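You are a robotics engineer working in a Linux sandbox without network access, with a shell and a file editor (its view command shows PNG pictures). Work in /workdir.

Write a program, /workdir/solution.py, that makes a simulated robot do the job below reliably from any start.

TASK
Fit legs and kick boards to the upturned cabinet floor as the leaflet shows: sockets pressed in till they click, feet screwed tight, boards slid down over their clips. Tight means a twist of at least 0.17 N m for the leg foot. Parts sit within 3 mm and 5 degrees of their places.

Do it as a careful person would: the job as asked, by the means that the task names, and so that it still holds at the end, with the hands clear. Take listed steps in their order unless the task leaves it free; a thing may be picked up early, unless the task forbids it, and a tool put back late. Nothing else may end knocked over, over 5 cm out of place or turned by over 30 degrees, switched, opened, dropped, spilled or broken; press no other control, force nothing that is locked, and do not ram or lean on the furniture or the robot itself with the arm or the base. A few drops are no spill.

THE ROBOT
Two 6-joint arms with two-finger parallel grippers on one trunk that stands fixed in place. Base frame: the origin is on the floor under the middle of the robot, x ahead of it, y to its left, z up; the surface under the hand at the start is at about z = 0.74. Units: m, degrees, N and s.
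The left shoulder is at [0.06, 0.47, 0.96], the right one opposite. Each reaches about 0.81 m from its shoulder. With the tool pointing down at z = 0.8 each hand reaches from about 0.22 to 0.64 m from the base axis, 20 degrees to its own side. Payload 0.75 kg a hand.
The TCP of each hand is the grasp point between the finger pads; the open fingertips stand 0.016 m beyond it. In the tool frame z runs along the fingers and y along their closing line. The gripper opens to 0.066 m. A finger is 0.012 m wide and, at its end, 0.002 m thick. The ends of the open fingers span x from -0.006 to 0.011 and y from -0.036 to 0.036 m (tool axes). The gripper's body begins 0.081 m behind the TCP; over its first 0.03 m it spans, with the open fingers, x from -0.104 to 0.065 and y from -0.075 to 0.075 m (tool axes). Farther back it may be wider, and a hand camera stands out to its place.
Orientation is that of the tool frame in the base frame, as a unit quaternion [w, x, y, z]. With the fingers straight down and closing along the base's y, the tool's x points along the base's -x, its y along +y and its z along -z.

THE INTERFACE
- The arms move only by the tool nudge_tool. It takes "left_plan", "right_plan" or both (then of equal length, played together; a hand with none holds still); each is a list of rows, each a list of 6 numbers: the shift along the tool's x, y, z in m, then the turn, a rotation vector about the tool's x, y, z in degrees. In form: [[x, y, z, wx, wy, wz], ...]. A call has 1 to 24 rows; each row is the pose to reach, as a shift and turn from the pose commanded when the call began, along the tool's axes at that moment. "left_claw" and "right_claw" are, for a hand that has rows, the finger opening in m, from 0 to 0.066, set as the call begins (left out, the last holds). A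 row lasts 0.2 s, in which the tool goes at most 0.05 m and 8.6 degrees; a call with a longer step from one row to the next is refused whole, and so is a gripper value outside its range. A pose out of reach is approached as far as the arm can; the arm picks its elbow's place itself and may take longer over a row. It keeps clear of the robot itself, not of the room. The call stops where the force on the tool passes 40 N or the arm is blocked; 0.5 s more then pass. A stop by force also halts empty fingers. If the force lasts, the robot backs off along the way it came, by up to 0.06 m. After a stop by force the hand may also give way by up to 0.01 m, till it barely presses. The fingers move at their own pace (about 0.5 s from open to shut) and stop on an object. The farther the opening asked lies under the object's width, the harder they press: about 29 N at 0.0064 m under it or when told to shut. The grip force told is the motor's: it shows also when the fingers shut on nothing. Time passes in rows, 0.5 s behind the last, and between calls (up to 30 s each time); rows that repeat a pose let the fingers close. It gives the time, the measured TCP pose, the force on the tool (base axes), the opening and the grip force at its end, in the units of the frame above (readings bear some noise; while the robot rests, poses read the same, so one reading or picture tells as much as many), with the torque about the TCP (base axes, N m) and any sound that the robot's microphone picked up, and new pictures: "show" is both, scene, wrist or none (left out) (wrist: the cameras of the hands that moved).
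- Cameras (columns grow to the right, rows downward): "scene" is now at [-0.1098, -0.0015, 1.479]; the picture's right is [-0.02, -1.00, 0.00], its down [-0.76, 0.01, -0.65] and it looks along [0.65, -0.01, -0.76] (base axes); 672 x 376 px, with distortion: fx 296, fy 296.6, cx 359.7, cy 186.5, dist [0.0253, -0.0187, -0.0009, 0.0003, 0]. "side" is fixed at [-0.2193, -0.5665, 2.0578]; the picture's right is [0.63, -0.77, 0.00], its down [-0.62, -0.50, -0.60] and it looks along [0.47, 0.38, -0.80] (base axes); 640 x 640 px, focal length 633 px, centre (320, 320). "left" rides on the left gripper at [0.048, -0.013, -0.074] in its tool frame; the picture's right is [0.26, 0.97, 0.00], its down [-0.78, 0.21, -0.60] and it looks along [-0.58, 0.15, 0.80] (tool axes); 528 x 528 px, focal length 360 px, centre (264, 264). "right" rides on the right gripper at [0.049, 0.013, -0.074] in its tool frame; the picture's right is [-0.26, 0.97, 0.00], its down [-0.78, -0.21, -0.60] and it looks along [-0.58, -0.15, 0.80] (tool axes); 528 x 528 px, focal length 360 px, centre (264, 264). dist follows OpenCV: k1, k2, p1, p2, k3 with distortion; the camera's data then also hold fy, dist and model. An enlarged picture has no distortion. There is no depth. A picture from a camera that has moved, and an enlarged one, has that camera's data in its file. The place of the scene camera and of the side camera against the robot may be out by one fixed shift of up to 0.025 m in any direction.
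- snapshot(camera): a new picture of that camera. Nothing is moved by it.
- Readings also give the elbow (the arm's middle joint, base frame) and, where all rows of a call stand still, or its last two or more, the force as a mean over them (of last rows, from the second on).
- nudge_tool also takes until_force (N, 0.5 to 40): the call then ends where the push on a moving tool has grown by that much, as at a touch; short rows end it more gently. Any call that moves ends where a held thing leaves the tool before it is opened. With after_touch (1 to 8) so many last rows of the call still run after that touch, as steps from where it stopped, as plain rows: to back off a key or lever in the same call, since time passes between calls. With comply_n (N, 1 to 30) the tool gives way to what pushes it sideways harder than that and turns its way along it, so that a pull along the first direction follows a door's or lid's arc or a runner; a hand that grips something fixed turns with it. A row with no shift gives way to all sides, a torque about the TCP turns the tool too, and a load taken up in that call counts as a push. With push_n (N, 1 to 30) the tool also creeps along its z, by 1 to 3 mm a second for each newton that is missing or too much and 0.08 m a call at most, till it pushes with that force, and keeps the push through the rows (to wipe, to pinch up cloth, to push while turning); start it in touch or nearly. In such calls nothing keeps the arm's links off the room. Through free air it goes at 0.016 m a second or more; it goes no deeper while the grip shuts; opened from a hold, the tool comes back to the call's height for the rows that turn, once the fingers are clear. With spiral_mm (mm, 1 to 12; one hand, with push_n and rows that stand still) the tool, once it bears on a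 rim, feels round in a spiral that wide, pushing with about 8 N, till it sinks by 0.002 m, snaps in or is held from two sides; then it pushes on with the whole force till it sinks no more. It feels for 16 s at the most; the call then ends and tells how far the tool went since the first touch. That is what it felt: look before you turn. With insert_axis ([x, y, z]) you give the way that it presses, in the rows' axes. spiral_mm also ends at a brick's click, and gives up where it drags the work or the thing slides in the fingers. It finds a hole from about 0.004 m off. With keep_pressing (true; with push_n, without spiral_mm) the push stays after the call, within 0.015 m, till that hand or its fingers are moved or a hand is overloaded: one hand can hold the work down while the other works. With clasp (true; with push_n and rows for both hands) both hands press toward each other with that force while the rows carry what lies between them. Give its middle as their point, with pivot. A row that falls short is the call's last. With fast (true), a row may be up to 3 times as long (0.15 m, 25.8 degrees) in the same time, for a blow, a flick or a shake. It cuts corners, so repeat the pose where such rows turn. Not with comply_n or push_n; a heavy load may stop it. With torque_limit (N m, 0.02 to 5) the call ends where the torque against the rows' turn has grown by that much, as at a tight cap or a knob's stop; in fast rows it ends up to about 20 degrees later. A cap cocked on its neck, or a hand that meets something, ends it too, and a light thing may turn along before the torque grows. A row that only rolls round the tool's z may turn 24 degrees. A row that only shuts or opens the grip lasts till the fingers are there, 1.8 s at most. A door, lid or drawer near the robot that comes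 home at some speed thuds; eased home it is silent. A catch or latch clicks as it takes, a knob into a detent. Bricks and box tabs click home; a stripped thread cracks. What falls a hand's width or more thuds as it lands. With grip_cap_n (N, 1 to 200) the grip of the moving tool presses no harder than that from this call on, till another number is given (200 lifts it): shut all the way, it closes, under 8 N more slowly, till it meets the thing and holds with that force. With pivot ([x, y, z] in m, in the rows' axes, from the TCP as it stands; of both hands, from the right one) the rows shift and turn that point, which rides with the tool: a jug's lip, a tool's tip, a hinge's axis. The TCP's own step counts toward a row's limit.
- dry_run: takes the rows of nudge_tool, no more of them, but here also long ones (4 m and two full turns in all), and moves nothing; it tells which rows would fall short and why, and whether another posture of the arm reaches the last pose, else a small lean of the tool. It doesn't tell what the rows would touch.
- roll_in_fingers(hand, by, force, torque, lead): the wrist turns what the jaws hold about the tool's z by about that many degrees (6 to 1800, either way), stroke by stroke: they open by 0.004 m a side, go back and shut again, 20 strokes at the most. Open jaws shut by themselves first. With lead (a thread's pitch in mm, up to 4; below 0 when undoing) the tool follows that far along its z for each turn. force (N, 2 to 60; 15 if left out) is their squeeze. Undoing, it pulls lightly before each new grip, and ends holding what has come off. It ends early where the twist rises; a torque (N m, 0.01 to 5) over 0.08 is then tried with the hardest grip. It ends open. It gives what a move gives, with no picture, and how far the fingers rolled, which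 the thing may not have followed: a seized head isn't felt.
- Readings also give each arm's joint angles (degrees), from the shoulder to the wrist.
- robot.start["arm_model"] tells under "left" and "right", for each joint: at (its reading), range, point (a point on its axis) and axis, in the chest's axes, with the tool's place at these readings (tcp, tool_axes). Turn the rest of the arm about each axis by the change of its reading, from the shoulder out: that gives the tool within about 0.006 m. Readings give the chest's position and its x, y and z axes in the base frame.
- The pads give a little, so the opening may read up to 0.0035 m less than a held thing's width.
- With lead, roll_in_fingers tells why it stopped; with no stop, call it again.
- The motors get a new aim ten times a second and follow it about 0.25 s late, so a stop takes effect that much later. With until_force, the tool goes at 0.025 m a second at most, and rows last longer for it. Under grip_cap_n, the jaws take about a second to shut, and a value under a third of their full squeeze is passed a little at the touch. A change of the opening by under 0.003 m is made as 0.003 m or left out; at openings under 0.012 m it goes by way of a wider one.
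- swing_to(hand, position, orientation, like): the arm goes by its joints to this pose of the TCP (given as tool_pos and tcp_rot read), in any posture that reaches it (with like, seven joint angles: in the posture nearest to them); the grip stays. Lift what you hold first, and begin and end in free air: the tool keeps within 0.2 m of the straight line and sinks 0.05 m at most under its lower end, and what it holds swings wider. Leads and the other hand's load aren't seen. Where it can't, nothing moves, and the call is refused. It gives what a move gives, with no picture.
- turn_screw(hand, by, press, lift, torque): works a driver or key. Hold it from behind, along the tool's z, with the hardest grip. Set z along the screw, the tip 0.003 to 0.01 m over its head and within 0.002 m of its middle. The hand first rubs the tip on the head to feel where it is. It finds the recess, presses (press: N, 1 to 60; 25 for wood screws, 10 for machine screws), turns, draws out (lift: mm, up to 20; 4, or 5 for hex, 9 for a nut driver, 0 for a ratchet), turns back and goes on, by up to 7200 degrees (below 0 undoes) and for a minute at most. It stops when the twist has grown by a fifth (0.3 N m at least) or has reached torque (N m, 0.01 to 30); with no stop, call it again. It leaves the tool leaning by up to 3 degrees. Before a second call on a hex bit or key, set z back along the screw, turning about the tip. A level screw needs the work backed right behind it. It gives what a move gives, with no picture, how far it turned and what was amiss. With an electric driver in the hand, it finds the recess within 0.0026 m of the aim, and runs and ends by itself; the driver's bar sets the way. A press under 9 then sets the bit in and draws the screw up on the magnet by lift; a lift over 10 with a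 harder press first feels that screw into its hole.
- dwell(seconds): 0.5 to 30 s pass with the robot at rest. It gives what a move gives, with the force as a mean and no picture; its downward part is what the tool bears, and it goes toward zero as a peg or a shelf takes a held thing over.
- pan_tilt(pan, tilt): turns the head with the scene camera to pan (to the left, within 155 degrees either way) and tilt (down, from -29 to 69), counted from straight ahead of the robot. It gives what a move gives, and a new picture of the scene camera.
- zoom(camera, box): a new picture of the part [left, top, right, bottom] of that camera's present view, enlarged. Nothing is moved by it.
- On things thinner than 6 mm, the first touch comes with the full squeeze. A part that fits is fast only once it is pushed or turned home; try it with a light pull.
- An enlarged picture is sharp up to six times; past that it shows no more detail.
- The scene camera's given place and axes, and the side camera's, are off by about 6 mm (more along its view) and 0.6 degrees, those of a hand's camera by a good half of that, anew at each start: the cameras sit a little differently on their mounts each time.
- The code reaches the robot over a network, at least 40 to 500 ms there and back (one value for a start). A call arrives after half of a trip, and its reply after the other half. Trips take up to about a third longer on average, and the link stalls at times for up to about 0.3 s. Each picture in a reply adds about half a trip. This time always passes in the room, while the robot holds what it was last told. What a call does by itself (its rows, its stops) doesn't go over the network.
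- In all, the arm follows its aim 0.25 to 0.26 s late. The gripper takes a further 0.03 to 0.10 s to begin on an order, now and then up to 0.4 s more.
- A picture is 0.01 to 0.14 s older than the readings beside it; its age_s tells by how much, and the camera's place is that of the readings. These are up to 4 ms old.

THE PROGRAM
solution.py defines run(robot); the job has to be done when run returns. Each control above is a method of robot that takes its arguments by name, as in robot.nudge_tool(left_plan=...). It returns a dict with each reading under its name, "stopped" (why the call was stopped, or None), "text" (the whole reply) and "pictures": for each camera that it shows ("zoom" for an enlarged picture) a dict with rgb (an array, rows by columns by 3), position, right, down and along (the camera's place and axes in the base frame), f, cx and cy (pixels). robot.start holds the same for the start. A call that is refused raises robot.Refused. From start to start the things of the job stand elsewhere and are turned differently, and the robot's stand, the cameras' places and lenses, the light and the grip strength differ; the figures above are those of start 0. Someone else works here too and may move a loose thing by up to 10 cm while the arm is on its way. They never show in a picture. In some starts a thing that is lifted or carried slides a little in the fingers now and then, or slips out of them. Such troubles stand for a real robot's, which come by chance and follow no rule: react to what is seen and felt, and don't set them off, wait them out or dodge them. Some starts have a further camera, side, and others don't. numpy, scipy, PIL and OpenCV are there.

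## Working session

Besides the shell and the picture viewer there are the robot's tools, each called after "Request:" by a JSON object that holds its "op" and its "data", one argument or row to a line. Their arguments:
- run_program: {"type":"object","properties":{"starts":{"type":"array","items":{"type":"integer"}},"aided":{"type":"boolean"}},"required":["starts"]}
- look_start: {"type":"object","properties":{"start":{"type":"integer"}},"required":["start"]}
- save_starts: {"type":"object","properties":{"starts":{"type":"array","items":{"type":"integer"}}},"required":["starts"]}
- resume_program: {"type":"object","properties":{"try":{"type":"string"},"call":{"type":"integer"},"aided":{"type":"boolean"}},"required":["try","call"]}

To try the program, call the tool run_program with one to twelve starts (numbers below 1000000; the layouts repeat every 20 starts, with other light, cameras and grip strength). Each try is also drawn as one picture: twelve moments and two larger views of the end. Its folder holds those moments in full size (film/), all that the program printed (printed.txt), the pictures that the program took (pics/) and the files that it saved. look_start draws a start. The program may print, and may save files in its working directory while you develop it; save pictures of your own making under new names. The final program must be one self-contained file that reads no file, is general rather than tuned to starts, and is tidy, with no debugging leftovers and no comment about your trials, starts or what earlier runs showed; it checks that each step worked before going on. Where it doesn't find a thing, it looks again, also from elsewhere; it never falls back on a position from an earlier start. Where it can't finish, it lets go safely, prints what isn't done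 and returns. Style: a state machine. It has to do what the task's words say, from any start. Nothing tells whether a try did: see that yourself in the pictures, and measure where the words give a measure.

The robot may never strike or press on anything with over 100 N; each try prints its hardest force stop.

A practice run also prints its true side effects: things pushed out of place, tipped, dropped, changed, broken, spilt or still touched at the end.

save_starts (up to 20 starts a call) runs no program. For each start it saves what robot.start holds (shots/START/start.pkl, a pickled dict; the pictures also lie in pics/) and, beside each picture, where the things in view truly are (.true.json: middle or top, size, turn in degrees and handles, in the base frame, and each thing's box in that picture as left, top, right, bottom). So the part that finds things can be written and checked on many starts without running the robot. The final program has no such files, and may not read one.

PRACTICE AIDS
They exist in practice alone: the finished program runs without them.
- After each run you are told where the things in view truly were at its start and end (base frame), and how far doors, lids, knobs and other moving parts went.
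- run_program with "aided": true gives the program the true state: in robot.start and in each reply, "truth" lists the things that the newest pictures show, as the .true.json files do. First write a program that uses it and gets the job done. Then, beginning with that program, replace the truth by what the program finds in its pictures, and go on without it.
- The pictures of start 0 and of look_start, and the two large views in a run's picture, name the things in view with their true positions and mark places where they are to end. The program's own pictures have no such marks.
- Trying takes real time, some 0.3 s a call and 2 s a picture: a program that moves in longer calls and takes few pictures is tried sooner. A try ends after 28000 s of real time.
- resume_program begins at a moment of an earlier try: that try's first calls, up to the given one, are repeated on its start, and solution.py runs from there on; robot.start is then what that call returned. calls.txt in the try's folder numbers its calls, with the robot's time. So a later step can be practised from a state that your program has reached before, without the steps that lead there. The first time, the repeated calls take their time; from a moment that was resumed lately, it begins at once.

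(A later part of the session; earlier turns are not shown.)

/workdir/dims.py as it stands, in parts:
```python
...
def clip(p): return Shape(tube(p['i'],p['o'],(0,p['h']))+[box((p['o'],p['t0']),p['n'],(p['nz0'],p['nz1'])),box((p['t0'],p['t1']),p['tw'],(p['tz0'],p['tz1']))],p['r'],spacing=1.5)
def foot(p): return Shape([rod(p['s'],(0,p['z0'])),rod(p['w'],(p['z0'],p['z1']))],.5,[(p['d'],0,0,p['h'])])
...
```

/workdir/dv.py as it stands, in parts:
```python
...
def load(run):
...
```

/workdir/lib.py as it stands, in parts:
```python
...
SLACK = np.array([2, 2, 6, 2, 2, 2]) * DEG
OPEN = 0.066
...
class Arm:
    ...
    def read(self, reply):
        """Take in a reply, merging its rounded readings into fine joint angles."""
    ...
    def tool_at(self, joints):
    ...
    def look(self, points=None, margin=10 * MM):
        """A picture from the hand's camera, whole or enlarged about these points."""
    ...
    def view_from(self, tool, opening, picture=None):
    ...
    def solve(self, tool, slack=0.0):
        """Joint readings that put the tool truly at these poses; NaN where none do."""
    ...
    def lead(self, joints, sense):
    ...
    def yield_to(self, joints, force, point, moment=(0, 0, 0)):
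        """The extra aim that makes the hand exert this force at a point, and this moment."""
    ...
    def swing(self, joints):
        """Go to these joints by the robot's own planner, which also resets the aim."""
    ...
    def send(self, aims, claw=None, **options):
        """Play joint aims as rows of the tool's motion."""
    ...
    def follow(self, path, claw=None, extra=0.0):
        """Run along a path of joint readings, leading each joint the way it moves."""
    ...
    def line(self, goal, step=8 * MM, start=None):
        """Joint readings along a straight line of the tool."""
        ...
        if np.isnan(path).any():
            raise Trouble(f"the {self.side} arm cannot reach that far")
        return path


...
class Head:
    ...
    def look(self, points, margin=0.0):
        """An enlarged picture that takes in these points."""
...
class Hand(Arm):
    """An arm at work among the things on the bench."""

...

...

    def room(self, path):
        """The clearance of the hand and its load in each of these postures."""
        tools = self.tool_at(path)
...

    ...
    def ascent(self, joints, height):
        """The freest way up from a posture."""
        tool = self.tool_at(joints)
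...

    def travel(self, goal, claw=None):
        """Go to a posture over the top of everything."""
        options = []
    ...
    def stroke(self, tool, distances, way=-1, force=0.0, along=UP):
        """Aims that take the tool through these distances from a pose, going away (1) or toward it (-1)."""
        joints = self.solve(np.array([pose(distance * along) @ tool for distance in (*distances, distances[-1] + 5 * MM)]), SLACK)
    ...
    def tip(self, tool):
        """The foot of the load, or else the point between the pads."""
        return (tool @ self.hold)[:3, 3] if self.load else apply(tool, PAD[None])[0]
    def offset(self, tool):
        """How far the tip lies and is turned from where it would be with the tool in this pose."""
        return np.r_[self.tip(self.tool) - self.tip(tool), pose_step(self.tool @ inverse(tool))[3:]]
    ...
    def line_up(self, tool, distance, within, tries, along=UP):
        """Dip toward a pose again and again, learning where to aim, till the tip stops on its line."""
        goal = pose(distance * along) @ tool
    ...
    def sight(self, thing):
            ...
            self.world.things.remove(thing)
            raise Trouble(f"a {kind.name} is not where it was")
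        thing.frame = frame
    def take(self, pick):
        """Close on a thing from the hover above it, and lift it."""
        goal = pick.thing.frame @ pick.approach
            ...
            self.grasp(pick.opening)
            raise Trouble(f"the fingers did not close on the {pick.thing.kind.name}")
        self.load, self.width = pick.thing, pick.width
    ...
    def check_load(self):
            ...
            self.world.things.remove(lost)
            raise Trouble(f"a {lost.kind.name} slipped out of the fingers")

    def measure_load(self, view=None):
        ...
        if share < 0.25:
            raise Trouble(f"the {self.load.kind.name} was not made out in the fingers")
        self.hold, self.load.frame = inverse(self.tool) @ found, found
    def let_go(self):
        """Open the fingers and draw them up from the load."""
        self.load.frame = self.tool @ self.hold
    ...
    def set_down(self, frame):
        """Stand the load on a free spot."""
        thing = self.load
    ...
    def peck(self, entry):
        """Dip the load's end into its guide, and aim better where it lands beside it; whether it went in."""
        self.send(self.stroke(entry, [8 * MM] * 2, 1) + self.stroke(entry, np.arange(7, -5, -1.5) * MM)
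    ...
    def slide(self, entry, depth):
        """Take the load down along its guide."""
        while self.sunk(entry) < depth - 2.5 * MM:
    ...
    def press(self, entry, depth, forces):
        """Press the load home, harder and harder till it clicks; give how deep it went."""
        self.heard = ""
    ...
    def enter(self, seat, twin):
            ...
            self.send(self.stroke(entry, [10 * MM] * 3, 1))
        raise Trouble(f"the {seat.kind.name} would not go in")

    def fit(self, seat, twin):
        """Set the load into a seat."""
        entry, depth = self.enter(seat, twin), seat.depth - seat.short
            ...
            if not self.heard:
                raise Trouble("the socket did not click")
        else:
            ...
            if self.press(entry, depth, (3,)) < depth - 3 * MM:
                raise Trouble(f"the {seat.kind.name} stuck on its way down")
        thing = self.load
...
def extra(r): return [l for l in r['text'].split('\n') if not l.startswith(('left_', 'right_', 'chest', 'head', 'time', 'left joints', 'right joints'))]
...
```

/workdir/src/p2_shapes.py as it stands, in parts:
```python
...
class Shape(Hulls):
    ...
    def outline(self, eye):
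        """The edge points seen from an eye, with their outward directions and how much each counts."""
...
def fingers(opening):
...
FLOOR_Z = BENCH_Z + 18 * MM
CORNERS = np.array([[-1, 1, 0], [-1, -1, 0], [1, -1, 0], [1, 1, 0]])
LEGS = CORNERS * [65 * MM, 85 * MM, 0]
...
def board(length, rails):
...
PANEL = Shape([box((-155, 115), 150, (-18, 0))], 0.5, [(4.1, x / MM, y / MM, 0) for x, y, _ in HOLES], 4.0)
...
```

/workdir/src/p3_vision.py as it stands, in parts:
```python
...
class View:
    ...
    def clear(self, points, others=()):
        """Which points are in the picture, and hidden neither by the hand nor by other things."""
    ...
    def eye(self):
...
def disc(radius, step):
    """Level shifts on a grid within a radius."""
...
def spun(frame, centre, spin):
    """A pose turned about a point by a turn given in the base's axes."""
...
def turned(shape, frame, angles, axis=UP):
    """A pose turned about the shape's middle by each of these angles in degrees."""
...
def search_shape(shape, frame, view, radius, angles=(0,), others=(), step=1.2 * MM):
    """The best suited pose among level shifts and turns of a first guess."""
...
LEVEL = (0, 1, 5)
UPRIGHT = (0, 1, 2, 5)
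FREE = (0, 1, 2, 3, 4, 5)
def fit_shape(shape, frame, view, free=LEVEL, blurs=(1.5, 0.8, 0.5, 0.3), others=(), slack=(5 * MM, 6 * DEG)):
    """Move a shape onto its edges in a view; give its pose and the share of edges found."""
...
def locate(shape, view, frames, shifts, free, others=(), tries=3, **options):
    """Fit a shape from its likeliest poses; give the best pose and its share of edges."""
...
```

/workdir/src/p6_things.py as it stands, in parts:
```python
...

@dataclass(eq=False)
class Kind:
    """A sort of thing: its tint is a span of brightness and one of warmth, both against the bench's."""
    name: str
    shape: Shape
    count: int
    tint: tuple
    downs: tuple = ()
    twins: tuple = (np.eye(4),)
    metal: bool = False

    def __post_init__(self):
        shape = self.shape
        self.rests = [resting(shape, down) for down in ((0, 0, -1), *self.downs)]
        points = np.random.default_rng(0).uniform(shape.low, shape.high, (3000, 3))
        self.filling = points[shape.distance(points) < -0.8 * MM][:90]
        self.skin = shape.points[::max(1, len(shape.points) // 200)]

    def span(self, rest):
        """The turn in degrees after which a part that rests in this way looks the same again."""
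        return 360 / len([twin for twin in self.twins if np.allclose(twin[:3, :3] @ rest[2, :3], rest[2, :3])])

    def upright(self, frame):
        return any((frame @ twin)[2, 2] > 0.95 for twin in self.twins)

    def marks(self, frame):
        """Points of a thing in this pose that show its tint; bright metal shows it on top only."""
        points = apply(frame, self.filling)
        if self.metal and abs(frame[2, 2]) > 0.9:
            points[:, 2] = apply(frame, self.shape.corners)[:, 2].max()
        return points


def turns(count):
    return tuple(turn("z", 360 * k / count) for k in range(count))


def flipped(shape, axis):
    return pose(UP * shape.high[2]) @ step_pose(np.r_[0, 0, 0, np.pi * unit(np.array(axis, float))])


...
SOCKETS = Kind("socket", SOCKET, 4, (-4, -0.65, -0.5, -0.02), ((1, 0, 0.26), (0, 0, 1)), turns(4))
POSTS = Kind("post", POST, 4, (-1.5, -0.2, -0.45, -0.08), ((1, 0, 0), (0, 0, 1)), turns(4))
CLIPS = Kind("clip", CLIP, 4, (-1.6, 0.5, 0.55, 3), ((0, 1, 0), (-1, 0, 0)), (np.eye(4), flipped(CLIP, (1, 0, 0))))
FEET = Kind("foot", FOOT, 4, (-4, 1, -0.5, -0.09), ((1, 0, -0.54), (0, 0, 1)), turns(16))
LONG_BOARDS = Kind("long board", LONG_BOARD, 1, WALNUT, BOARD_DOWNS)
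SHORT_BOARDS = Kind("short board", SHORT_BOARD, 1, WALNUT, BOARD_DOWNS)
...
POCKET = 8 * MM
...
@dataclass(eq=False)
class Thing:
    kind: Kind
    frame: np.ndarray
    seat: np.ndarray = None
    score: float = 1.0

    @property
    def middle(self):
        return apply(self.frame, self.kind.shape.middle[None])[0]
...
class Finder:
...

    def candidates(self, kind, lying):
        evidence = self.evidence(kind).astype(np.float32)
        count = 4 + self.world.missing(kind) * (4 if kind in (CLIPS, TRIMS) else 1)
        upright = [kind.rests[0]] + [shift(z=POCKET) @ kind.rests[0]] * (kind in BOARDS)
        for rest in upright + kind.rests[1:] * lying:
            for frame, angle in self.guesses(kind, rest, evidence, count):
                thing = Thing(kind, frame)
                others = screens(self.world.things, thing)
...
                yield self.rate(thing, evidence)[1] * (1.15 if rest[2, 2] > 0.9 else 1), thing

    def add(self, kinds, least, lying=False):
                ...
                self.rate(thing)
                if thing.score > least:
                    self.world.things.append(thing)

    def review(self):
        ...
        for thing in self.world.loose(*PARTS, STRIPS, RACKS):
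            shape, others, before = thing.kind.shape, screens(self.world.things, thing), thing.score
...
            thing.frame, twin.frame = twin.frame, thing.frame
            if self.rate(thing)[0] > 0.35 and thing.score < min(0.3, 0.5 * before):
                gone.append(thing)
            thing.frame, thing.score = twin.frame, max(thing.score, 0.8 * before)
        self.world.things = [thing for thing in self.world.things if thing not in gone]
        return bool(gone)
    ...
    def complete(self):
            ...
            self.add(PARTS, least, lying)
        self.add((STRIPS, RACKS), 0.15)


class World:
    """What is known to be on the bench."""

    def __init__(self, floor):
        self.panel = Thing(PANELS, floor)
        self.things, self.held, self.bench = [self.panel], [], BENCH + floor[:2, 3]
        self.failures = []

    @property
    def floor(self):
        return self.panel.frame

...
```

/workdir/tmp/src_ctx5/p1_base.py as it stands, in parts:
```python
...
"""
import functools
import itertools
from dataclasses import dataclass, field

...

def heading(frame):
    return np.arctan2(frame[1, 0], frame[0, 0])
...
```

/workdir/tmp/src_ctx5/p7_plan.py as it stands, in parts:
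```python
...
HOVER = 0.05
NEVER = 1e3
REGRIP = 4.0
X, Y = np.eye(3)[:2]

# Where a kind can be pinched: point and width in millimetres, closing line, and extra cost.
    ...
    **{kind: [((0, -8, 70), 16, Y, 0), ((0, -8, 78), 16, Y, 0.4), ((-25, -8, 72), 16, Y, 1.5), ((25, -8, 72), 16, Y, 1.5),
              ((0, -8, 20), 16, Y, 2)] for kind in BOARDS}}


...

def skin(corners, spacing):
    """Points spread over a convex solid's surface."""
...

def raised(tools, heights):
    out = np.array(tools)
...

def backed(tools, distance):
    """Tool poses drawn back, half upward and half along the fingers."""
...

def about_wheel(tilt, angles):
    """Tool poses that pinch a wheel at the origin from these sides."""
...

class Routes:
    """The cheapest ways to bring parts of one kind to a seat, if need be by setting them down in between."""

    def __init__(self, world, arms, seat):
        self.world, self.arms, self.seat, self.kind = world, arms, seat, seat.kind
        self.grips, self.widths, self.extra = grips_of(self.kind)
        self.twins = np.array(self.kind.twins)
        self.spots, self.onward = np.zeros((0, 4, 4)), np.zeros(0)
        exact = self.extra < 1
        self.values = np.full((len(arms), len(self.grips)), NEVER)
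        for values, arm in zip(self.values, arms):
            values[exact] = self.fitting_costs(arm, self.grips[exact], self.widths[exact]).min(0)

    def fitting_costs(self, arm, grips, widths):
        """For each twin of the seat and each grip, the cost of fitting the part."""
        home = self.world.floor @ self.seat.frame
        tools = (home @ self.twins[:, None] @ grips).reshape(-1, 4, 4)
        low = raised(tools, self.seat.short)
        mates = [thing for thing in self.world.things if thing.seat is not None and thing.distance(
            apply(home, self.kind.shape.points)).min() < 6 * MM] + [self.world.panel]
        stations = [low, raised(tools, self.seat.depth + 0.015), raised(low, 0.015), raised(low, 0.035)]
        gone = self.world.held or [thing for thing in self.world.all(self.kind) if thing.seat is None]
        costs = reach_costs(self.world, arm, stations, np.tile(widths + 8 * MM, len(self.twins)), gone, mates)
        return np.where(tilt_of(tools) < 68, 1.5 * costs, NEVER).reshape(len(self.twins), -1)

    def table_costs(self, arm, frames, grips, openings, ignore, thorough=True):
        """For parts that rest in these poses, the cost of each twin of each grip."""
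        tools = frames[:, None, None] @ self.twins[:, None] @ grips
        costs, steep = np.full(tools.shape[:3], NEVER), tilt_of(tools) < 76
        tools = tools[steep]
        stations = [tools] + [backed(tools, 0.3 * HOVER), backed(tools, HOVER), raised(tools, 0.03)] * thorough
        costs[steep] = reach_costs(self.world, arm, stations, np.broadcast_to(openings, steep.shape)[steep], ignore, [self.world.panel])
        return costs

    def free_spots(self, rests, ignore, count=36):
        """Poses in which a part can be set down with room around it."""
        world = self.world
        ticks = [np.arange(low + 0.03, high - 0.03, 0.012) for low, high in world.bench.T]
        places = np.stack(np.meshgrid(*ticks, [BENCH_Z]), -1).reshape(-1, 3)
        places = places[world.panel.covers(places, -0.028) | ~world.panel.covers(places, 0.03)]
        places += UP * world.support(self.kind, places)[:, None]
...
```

View /workdir/tmp/s.jpg

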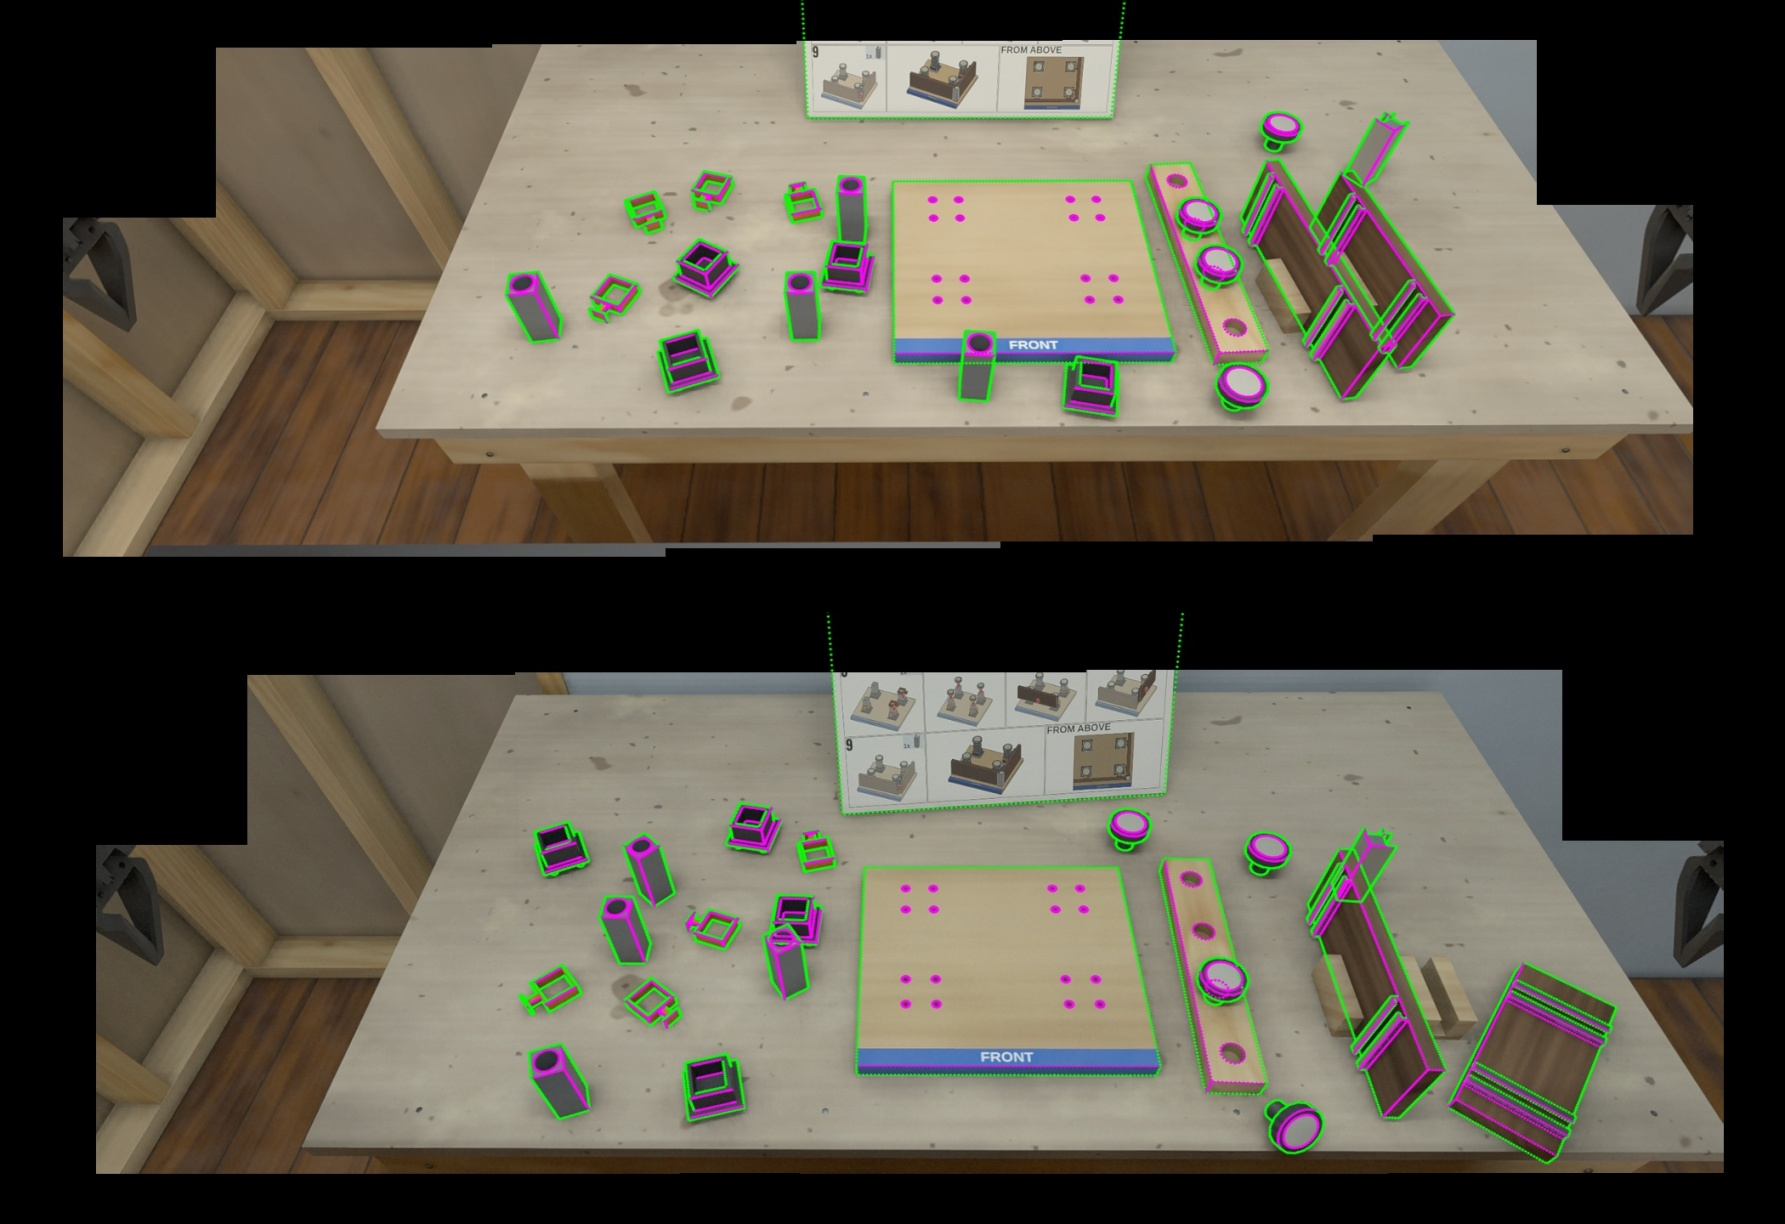

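```bash
cd /workdir; python3 - <<'E'
p='/workdir/src/p6_things.py'; s=open(p).read()
s=s.replace('''class Thing:
    kind: Kind
    frame: np.ndarray
    seat: np.ndarray = None
    score: float = 1.0
''','''class Thing:
    """A thing on the bench. One that has a seat is fast once it is found pressed or screwed home."""
    kind: Kind
    frame: np.ndarray
    seat: object = None
    score: float = 1.0
    fast: bool = False
''')
s=s.replace('''    def candidates(self, kind, lying):
        evidence = self.evidence(kind).astype(np.float32)
        count = 4 + self.world.missing(kind) * (4 if kind in (CLIPS, TRIMS) else 1)
        upright = [kind.rests[0]] + [shift(z=POCKET) @ kind.rests[0]] * (kind in BOARDS)
        for rest in upright + kind.rests[1:] * lying:
            for frame, angle in self.guesses(kind, rest, evidence, count):
                thing = Thing(kind, frame)
                others = screens(self.world.things, thing)
                frame = search_shape(kind.shape, frame, self.view, 6.1 * MM, (-angle, 0, angle), others, 1.5 * MM)
                thing.frame = fit_shape(kind.shape, frame, self.view, blurs=(1.5, 0.8, 0.5), others=others)[0]
                yield self.rate(thing, evidence)[1] * (1.15 if rest[2, 2] > 0.9 else 1), thing
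''','''    def refine(self, thing, radius, angles=(0,)):
        """The pose near a thing's own in which it shows best."""
        shape, others = thing.kind.shape, screens(self.world.things, thing)
        frame = search_shape(shape, thing.frame, self.view, radius, angles, others, 1.5 * MM)
        return fit_shape(shape, frame, self.view, blurs=(1.5, 0.8, 0.5), others=others)[0]

    def candidates(self, kind, lying):
        evidence = self.evidence(kind).astype(np.float32)
        count = 4 + self.world.missing(kind) * (4 if kind in (CLIPS, TRIMS) else 1)
        upright = [kind.rests[0]] + [shift(z=POCKET) @ kind.rests[0]] * (kind in BOARDS)
        guesses = [guess for rest in upright + kind.rests[1:] * lying for guess in self.guesses(kind, rest, evidence, count)]
        for frame, angle in guesses + [(frame, 1) for frame in self.world.berths(kind)]:
            thing = Thing(kind, frame)
            thing.frame = self.refine(thing, 6.1 * MM, (-angle, 0, angle))
            yield self.rate(thing, evidence)[1] * (1.15 if frame[2, 2] > 0.9 else 1), thing
''')
s=s.replace('''                if thing.score > least:
                    self.world.things.append(thing)
''','''                if thing.score > least + 0.2 * self.world.refuted(thing):
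                    self.world.things.append(thing)
''')
s=s.replace('''            shape, others, before = thing.kind.shape, screens(self.world.things, thing), thing.score
            frame = search_shape(shape, thing.frame, self.view, 4.6 * MM, (0,), others, 1.5 * MM)
            twin = Thing(thing.kind, fit_shape(shape, frame, self.view, blurs=(1.5, 0.8, 0.5), others=others)[0])
            thing.frame, twin.frame = twin.frame, thing.frame
            if self.rate(thing)[0] > 0.35 and thing.score < min(0.3, 0.5 * before):
                gone.append(thing)
            thing.frame, thing.score = twin.frame, max(thing.score, 0.8 * before)
''','''            frame, before = thing.frame, thing.score
            thing.frame = self.refine(thing, 4.6 * MM)
            if self.rate(thing)[0] > 0.35 and thing.score < min(0.3, 0.5 * before):
                gone.append(thing)
            thing.frame, thing.score = frame, max(thing.score, 0.8 * before)
''')
s=s.replace('''        self.add((STRIPS, RACKS), 0.15)

''','''        self.add((STRIPS, RACKS), 0.15)

    def find_floor(self):
        """Follow the cabinet floor, which is loose, to where it now lies."""
        world = self.world
        others = screens(world.things, world.panel)
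        for radius, angles, step in ((0.012, range(-2, 3), 1.2 * MM), (0.12, range(-30, 31), 3 * MM)):
            frame = search_shape(PANEL, world.floor, self.view, radius, angles, others, step)
            frame, share = fit_shape(PANEL, frame, self.view, blurs=(3, 1.5, 0.8, 0.5, 0.3), others=others)
            if share > 0.5:
                return world.move_floor(frame)
        raise Trouble("the cabinet floor was not made out")

''')
a=s.index('class World:')
s=s[:a]+'''@dataclass(eq=False)
class Seat:
    """A part's place in the floor's frame, what guides it, how deep it goes, and how far short it is let go."""
    kind: Kind
    frame: np.ndarray
    guides: tuple
    depth: float
    short: float = 0.0


def on_leg(kind, leg, guide, bottom, depth, angle=0, short=0):
    return Seat(kind, pose(LEGS[leg] + bottom * MM * UP) @ turn("z", angle), (guide,), depth * MM, short * MM)


# The leaflet's steps. Legs are numbered front left, front right, back right, back left.
STEPS = (
    [on_leg(SOCKETS, leg, PANELS, -11, 11) for leg in (3, 2, 0, 1)],
    [on_leg(POSTS, leg, SOCKETS, 5, 24) for leg in (3, 2, 0, 1)],
    [on_leg(CLIPS, leg, POSTS, 29, 56, 180) for leg in (0, 1)],
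    [on_leg(CLIPS, 2, POSTS, 29, 56, -90), on_leg(CLIPS, 1, POSTS, 43, 42, -90)],
    [on_leg(FEET, leg, POSTS, 63.7, 21.2, short=12) for leg in (3, 2, 0, 1)],
    [Seat(LONG_BOARDS, shift(-100.8 * MM, 15 * MM) @ turn("z", -90), (CLIPS,), 43 * MM)],
    [Seat(SHORT_BOARDS, shift(7.5 * MM, -120.8 * MM), (CLIPS,), 57 * MM)],
    [Seat(TRIMS, shift(-108.8 * MM, -128.8 * MM), BOARDS, 90 * MM, 16 * MM)])
SEATS = [seat for step in STEPS for seat in step]


class World:
    """What is known to be on the bench, and what went wrong so far."""

    def __init__(self, floor):
        self.panel = Thing(PANELS, floor)
        self.things, self.bench = [self.panel], BENCH + floor[:2, 3]
        self.failures, self.phantoms = [], []

    @property
    def floor(self):
        return self.panel.frame

    def home(self, seat):
        return self.floor @ seat.frame

    def all(self, *kinds):
        return [thing for thing in self.things if thing.kind in kinds]

    def loose(self, *kinds):
        return [thing for thing in self.all(*kinds) if not thing.seat]

    def missing(self, kind):
        return kind.count - len(self.all(kind))

    def empty(self, seats):
        filled = [thing.seat for thing in self.things]
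        return [seat for seat in seats if seat not in filled]

    def open_seats(self):
        """The seats still to be filled in the first step that is not done."""
        return next(filter(None, map(self.empty, STEPS)), [])

    def berths(self, kind):
        """Poses inside other things in which one of this kind may stand."""
        if kind is RACKS:
            return [raised(board.frame @ shift(x * MM, y * MM), BENCH_Z - board.frame[2, 3]) for board in self.loose(*BOARDS)
                    if board.kind.upright(board.frame) for x in range(-30, 31, 10) for y in (-46, 30)]
        return [raised(self.home(seat), seat.short * (kind is FEET)) for seat in self.open_seats() if seat.kind is kind]

    def touching(self, thing):
        points = apply(thing.frame, thing.kind.shape.points)
        return [other for other in self.things if other is not thing and other.distance(points).min() < 3 * MM]

    def refuted(self, thing):
        """How often a closer look found no such thing at this place."""
        return sum(other.kind is thing.kind and np.linalg.norm(other.middle - thing.middle) < 0.012 for other in self.phantoms)

    def mishaps(self, arm, tools):
        """The extra cost of tool poses that are like those in which something went wrong."""
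        costs = np.zeros(len(tools))
        for failed in (tool for other, tool in self.failures if other is arm):
            steps = inverse(failed) @ tools
            costs += 2.0 * (np.linalg.norm(steps[:, :3, 3], axis=1) < 0.02) * (steps.trace(0, 1, 2) > 3.9)
        return costs

    def move_floor(self, frame):
        for thing in self.things:
            if thing is not self.panel and (thing.seat or self.on_floor(thing)):
                thing.frame = frame @ inverse(self.floor) @ thing.frame
        self.panel.frame = frame

    def on_floor(self, thing):
        return self.panel.covers(thing.middle[None])[0]

    def support(self, kind, points):
        """How far above the bench a thing of this kind stands at these points."""
        heights = np.zeros(len(points))
        for holder, kinds, height in ((PANELS, PARTS, FLOOR_Z - BENCH_Z), (STRIPS, (FEET,), POCKET)):
            for thing in self.all(holder) if kind in kinds else ():
                heights[thing.covers(points)] = height
        return heights

    def overlaps(self, thing):
        points = apply(thing.frame, thing.kind.filling)
        rivals = self.all(*PARTS) if thing.kind in PARTS else self.things
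        return any((other.distance(points) < (-MM if other.seat else 3 * MM)).mean() > (0.5 if other.seat else 0.08)
                   for other in rivals if other is not thing)

    def foreseen(self, kind):
        """This world with all that is fitted before the last part of a kind, and that part's seat."""
        seat = [seat for seat in SEATS if seat.kind is kind][-1]
        later = copy.copy(self)
        later.things = self.things + [Thing(other.kind, self.home(other), other) for other in self.empty(SEATS[:SEATS.index(seat)])]
        return later, seat
'''
open(p,'w').write(s)

p='/workdir/src/p1_base.py'; s=open(p).read()
s=s.replace("import functools","import copy\nimport functools").replace("from dataclasses import dataclass, field","from dataclasses import dataclass")
s=s.replace('''def heading(frame):''','''def raised(frames, height):
    out = np.array(frames)
    out[..., 2, 3] += height
    return out


def heading(frame):''')
open(p,'w').write(s)

p='/workdir/src/p7_plan.py'; s=open(p).read()
a=s.index('@dataclass(eq=False)\nclass Seat'); b=s.index('def skin(')
s=s[:a]+s[b:]
a=s.index('def raised('); b=s.index('def backed(')
s=s[:a]+s[b:]
s=s.replace('''              ((0, -8, 20), 16, Y, 2)] for kind in BOARDS}}
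''','''              ((0, -8, 20), 16, Y, 2)] + [((rail, y, z), 26.8, X, 3) for y in (7.5, 9) for z in (45, 60)]
       for kind, rail in zip(BOARDS, (-70, 57.5))}}

# Where the shut fingertips push a part down, in millimetres.
CROWNS = {POSTS: (12, 12, 80), CLIPS: (27, 0, 11), TRIMS: (-1.5, -1.5, 90), **{kind: (0, -8, 90) for kind in BOARDS}}
FINGERTIP = np.array([2.5, 0.0, 16.0]) * MM
''')
a=s.index('def about_wheel('); b=s.index('@dataclass\nclass Pick')
s=s[:a]+'''def around(point, tilts, angles, tip):
    """Tool poses that bring a point of the tool to a point, leaning and turned by these angles."""
    return np.array([pose(point) @ turn("z", angle) @ turn("y", tilt) @ TOOL_DOWN @ pose(-tip) for tilt in tilts for angle in angles])


def wheel_of(frame):
    return apply(frame, 32 * MM * UP[None])[0]


def free_turn(world, arm, tools, foot):
    """For each pose in a sequence, through how many of the next ones the open hand can go on."""
    fine = reach_costs(world, arm, [tools, raised(tools, -foot.seat.short)], OPEN, [foot]) - (tilt_of(tools) / 45) ** 2 < 2.2
    fine[1:] &= abs(np.diff(np.nan_to_num(arm.solve(tools)), axis=0)).max(1) < 25 * DEG
    stops = np.r_[np.flatnonzero(~fine), len(tools)]
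    return stops[np.searchsorted(stops, np.arange(len(tools)))] - np.arange(len(tools))


def best_sweep(world, arms, foot):
    """The arm with the longest clockwise sweep about a foot's wheel, and the sweep's poses about the origin."""
    wheel, options = pose(wheel_of(world.home(foot.seat)) + foot.seat.short * UP), []
    for arm, tilt in itertools.product(arms, range(-60, 61, 5)):
        tools = around((0, 0, 0), [tilt], np.arange(360, -360, -SWEEP_STEP), PAD - 3 * MM * UP)
        runs = free_turn(world, arm, wheel @ tools, foot)
        options.append((runs.max() * (1 - abs(tilt) / 150), arm, tools[runs.argmax():][:runs.max()]))
    _, arm, sweep = max(options, key=lambda option: option[0])
    if len(sweep) < 4:
        raise Trouble("no hand can turn the foot")
    return arm, sweep


def best_push(world, arms, thing):
    """The arm and the tool's pose that best set the shut fingertips on top of a part."""
    crown = apply(thing.frame, np.array([CROWNS[thing.kind]]) * MM)[0]
    tools = around(crown, range(-60, 61, 10), range(0, 360, 15), FINGERTIP)
    stations = [tools, raised(tools, world.home(thing.seat)[2, 3] - thing.frame[2, 3]), raised(tools, 0.03)]
    mates = [other for other in world.things if other.seat]
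    costs = np.array([reach_costs(world, arm, stations, 0, [thing], mates) for arm in arms])
    if costs.min() >= NEVER:
        raise Trouble(f"no hand can push the {thing.kind.name} down")
    which, where = np.unravel_index(costs.argmin(), costs.shape)
    return arms[which], tools[where]


'''+s[b:]
s=s.replace("REGRIP = 4.0\n","REGRIP = 4.0\nSWEEP_STEP = 5\n")
a=s.index('class Routes:')
s=s[:a]+'''class Routes:
    """The cheapest ways to bring parts of one kind to a seat, if need be by setting them down in between."""

    def __init__(self, world, arms, seat):
        self.world, self.arms, self.seat, self.kind = world, arms, seat, seat.kind
        self.grips, self.widths, self.extra = grips_of(self.kind)
        self.twins = np.array(self.kind.twins)
        self.spots = self.onward = None
        exact = self.extra < 1
        self.values = np.full((len(arms), len(self.grips)), NEVER)
        for values, arm in zip(self.values, arms):
            values[exact] = self.fitting_costs(arm, self.grips[exact], self.widths[exact], world.loose(self.kind)).min(0)

    def fitting_costs(self, arm, grips, widths, ignore):
        """For each twin of the seat and each grip, the cost of fitting the part."""
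        world, home = self.world, self.world.home(self.seat)
        tools = (home @ self.twins[:, None] @ grips).reshape(-1, 4, 4)
        low, high = raised(tools, self.seat.short), raised(tools, self.seat.depth + 0.015)
        mates = [thing for thing in world.touching(Thing(self.kind, home)) if thing.seat] + [world.panel]
        costs = reach_costs(world, arm, [low, high, raised(low, 0.015), raised(low, 0.035)],
                            np.tile(widths + 8 * MM, len(self.twins)), ignore, mates)
        costs = 1.5 * costs + world.mishaps(arm, low)
        return np.where(tilt_of(tools) < 68, costs, NEVER).reshape(len(self.twins), -1)

    def table_costs(self, arm, frames, grips, openings, ignore, mates=(), thorough=True):
        """For parts that rest in these poses, the cost of each twin of each grip."""
        tools = frames[:, None, None] @ self.twins[:, None] @ grips
        costs, steep = np.full(tools.shape[:3], NEVER), tilt_of(tools) < 76
        tools, openings = tools[steep], np.broadcast_to(openings, steep.shape)[steep]
        stations = [tools] + [backed(tools, 0.3 * HOVER), backed(tools, HOVER), raised(tools, 0.03)] * thorough
        costs[steep] = reach_costs(self.world, arm, stations, openings, ignore, [self.world.panel, *mates])
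        costs[steep] += self.world.mishaps(arm, tools)
        return costs

    def free_spots(self, rests, ignore, use_floor, count=36):
        """Poses in which a part can be set down with room around it."""
        world = self.world
        ticks = [np.arange(low + 0.03, high - 0.03, 0.012) for low, high in world.bench.T]
        places = np.stack(np.meshgrid(*ticks, [BENCH_Z]), -1).reshape(-1, 3)
        places = places[world.panel.covers(places, -0.028) & use_floor | ~world.panel.covers(places, 0.03)]
        places += UP * world.support(self.kind, places)[:, None]
        room = np.minimum.reduce([thing.distance(places + 0.01 * UP) for thing in world.things[1:] if thing not in ignore])
        merit = np.minimum(room, 0.08) - 0.2 * np.linalg.norm(places[:, :2] - (0.32, 0), axis=1)
        merit[(room < 0.032) | (places[:, 0] > 0.62)] = -np.inf
        spots = []
        while count and merit.max() > -np.inf:
            place, count = places[merit.argmax()], count - 1
            merit[np.linalg.norm(places - place, axis=1) < 0.05] = -np.inf
            spots += [pose(place) @ turn("z", angle) @ rest for rest in rests
                      for angle in np.arange(0, self.kind.span(rest) - 8, 15)]
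        spots = np.reshape(spots, (-1, 4, 4))
        points = apply(spots, self.kind.skin)
        sound = ((points[..., :2] > world.bench[0]) & (points[..., :2] < world.bench[1])).all((1, 2))
        sound &= world.panel.covers(points).all(1) | ~world.panel.covers(points, 8 * MM).any(1)
        points[..., 2] += 0.015
        return spots[sound & (clearance(world, points, (*ignore, world.panel)) > 0.014)]

    def add_detours(self, things, use_floor=True):
        """Work out, backward from the seat, what it costs to go on from each free spot."""
        rests = self.kind.rests[:1] if self.kind.upright(things[0].frame) else self.kind.rests
        ignore = things if len(things) == 1 else ()
        self.spots = self.free_spots(rests, ignore, use_floor)
        usual = np.flatnonzero((self.extra < 1) | (len(rests) > 1))
        costs = np.array([self.table_costs(arm, self.spots, self.grips[usual], opening_for(self.widths[usual]), ignore,
                                           thorough=False).min(1) for arm in self.arms]) + self.extra[usual]
        for _ in range(3):
            self.onward = np.minimum(REGRIP + (0.5 * costs + self.values[:, None, usual]).min((0, 2)), NEVER / 5)
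            self.values[:, usual] = np.minimum(self.values[:, usual], (0.5 * costs + self.onward[:, None]).min(1, initial=NEVER))

    def set_down(self, arm, grip, width, thing):
        """The cost of going on by way of a free spot, and the part's pose there."""
        costs = self.table_costs(arm, self.spots, grip[None], min(width + 10 * MM, OPEN), [thing])[..., 0]
        costs = 0.5 * costs + self.onward[:, None]
        if not costs.size or costs.min() > NEVER / 2:
            return NEVER, None
        spot, twin = np.unravel_index(costs.argmin(), costs.shape)
        return costs.min(), self.spots[spot] @ self.twins[twin]

    def picks(self, things, skews=(0,)):
        """The ways to take these things up; a skewed grip lets the part turn in the closing fingers."""
        for thing, skew, arm in itertools.product(things, skews, self.arms):
            frame = spun(thing.frame, thing.middle, turn("z", skew))
            widths = self.widths * (1 + 0.7 * abs(np.sin(skew * DEG)))
            mates = [other for other in self.world.touching(thing) if other.seat]
            for openings, tight in ((opening_for(widths), 0), (np.minimum(widths + 8 * MM, OPEN), 1)):
                costs = self.table_costs(arm, frame[None], self.grips, openings, [thing], mates)[0]
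                for k in np.flatnonzero((costs.min(0) < NEVER) & (openings - widths > 6 * MM)):
                    grip = self.twins[costs[:, k].argmin()] @ self.grips[k]
                    cost = costs[:, k].min() + self.extra[k] + tight + (skew / 13) ** 2
                    yield Pick(cost, thing, arm, inverse(thing.frame) @ frame @ grip, grip, k, self.widths[k], openings[k])

    def best_pick(self, things):
        """The first move of the cheapest way for any of these things, with the whole way's cost."""
        picks = list(self.picks(things))
        ways = [(pick.cost + self.values[self.arms.index(pick.arm), pick.index], pick) for pick in picks]
        cost, best = min(ways, key=lambda way: way[0], default=(NEVER, None))
        for upright in (True, False):
            group = [thing for thing in things if self.kind.upright(thing.frame) == upright]
            if group and cost > (REGRIP + 3 if upright or len(group) == len(things) else HOPELESS):
                self.add_detours(group)
                cost, best = self.best_detour([pick for pick in picks if pick.thing in group], cost, best)
                if cost > 2 * REGRIP + 3:
                    cost, best = self.best_detour(self.picks(group, SKEWS), cost, best)
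        return cost, best

    def best_detour(self, picks, cost=NEVER, best=None):
        """The cheapest of these picks by way of a free spot, if it beats the best so far."""
        for pick in sorted(picks, key=lambda pick: pick.cost)[:60]:
            if pick.cost + self.onward.min(initial=NEVER) < cost:
                whole = pick.cost + self.set_down(pick.arm, pick.grip, pick.width, pick.thing)[0]
                if whole < cost:
                    cost, best = whole, pick
        return cost, best
'''
s=s.replace("NEVER = 1e3\n","NEVER = 1e3\nHOPELESS = 100.0\nSKEWS = (-12, 12, -22, 22, -32, 32)\n")
open(p,'w').write(s)
E
cat > src/p8_skills.py <<'E'
# ---------------------------------------------------------------- skills

ROOM = 30 * MM
PITCH = 3 * MM
TIGHT_TWIST = 0.33
FINE_BLURS = 1.5, 1.0, 0.5, 0.3, 0.2


class Hand(Arm):
    """An arm at work among the things on the bench."""

    def __init__(self, robot, side):
        super().__init__(robot, side)
        self.world = self.load = self.hold = self.width = None
        self.bias, self.parked = np.zeros(6), False

    # Moving about

    def room(self, path):
        """The clearance of the hand and its load in each of these postures."""
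        tools = self.tool_at(path)
        gaps = arm_clearance(self.world, self, tools, self.opening, [self.load], most=ROOM)
        if self.load:
            points = apply(tools @ self.hold, self.load.kind.skin)
            gaps = np.minimum(gaps, clearance(self.world, points, [self.load], most=ROOM))
        return gaps

    def crowding(self, path):
        if np.isnan(path).any():
            return np.inf
        gaps = self.room(path)
        return np.mean((1 - gaps / ROOM) ** 4) + 10 * (gaps < 3 * MM).sum()

    def ascent(self, joints, height):
        """The freest way up from a posture."""
        tool = self.tool_at(joints)
        rises = np.linspace(0, 1, 7)[:, None] * (height - tool[2, 3])
        if rises[-1] < 5 * MM:
            return joints[None]
        inward = (self.shoulder - tool[:3, 3]) * [1, 1, 0]
        ways = [self.solve(np.array([pose(rise * (UP + lean * unit(inward))) @ tool for rise in rises]), SLACK)
                for lean in (0, 0.3, 0.7, 1.2)]
        ways.append(joints - rises / np.linalg.norm(inward) * [0, 1, 0, 0, 0, 0])
        return ways[np.argmin([self.crowding(way) + 0.01 * k for k, way in enumerate(ways)])]

    def travel(self, goal, claw=None):
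        """Go to a posture over the top of everything."""
        if np.isnan(goal).any():
            raise Trouble(f"the {self.side} arm cannot reach that far")
        options, self.parked = [], False
        for height in (0.88, 0.93, 0.99, 1.06):
            up, down = self.ascent(self.joints, height), self.ascent(goal, height)
            tucked = [np.r_[way[-1, 0], self.rest[1:3], 0, self.rest[4], way[-1, 5]] for way in (up, down)]
            for via in ([], tucked[1:], tucked):
                corners = np.array([up[-1], *via, down[-1]])
                crowding = self.crowding(np.linspace(corners[:-1], corners[1:], 14).reshape(-1, 6)) * len(corners)
                options.append((crowding + 0.002 * len(options), [*up[1:], *np.repeat(corners, 2, 0), *down[-2::-1]]))
                if crowding < 0.002:
                    break
            if min(option[0] for option in options) < 0.02:
                break
        self.follow(min(options, key=lambda option: option[0])[1], claw)

    def lift(self, height=0.04):
        """Go straight up as far as the arm reaches, and with a load till that is out of what it stands in."""
        if self.load:
            self.load.frame = self.tool @ self.hold
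            tops = [thing.corners[:, 2].max() for thing in self.world.touching(self.load) if thing.kind is not CARDS]
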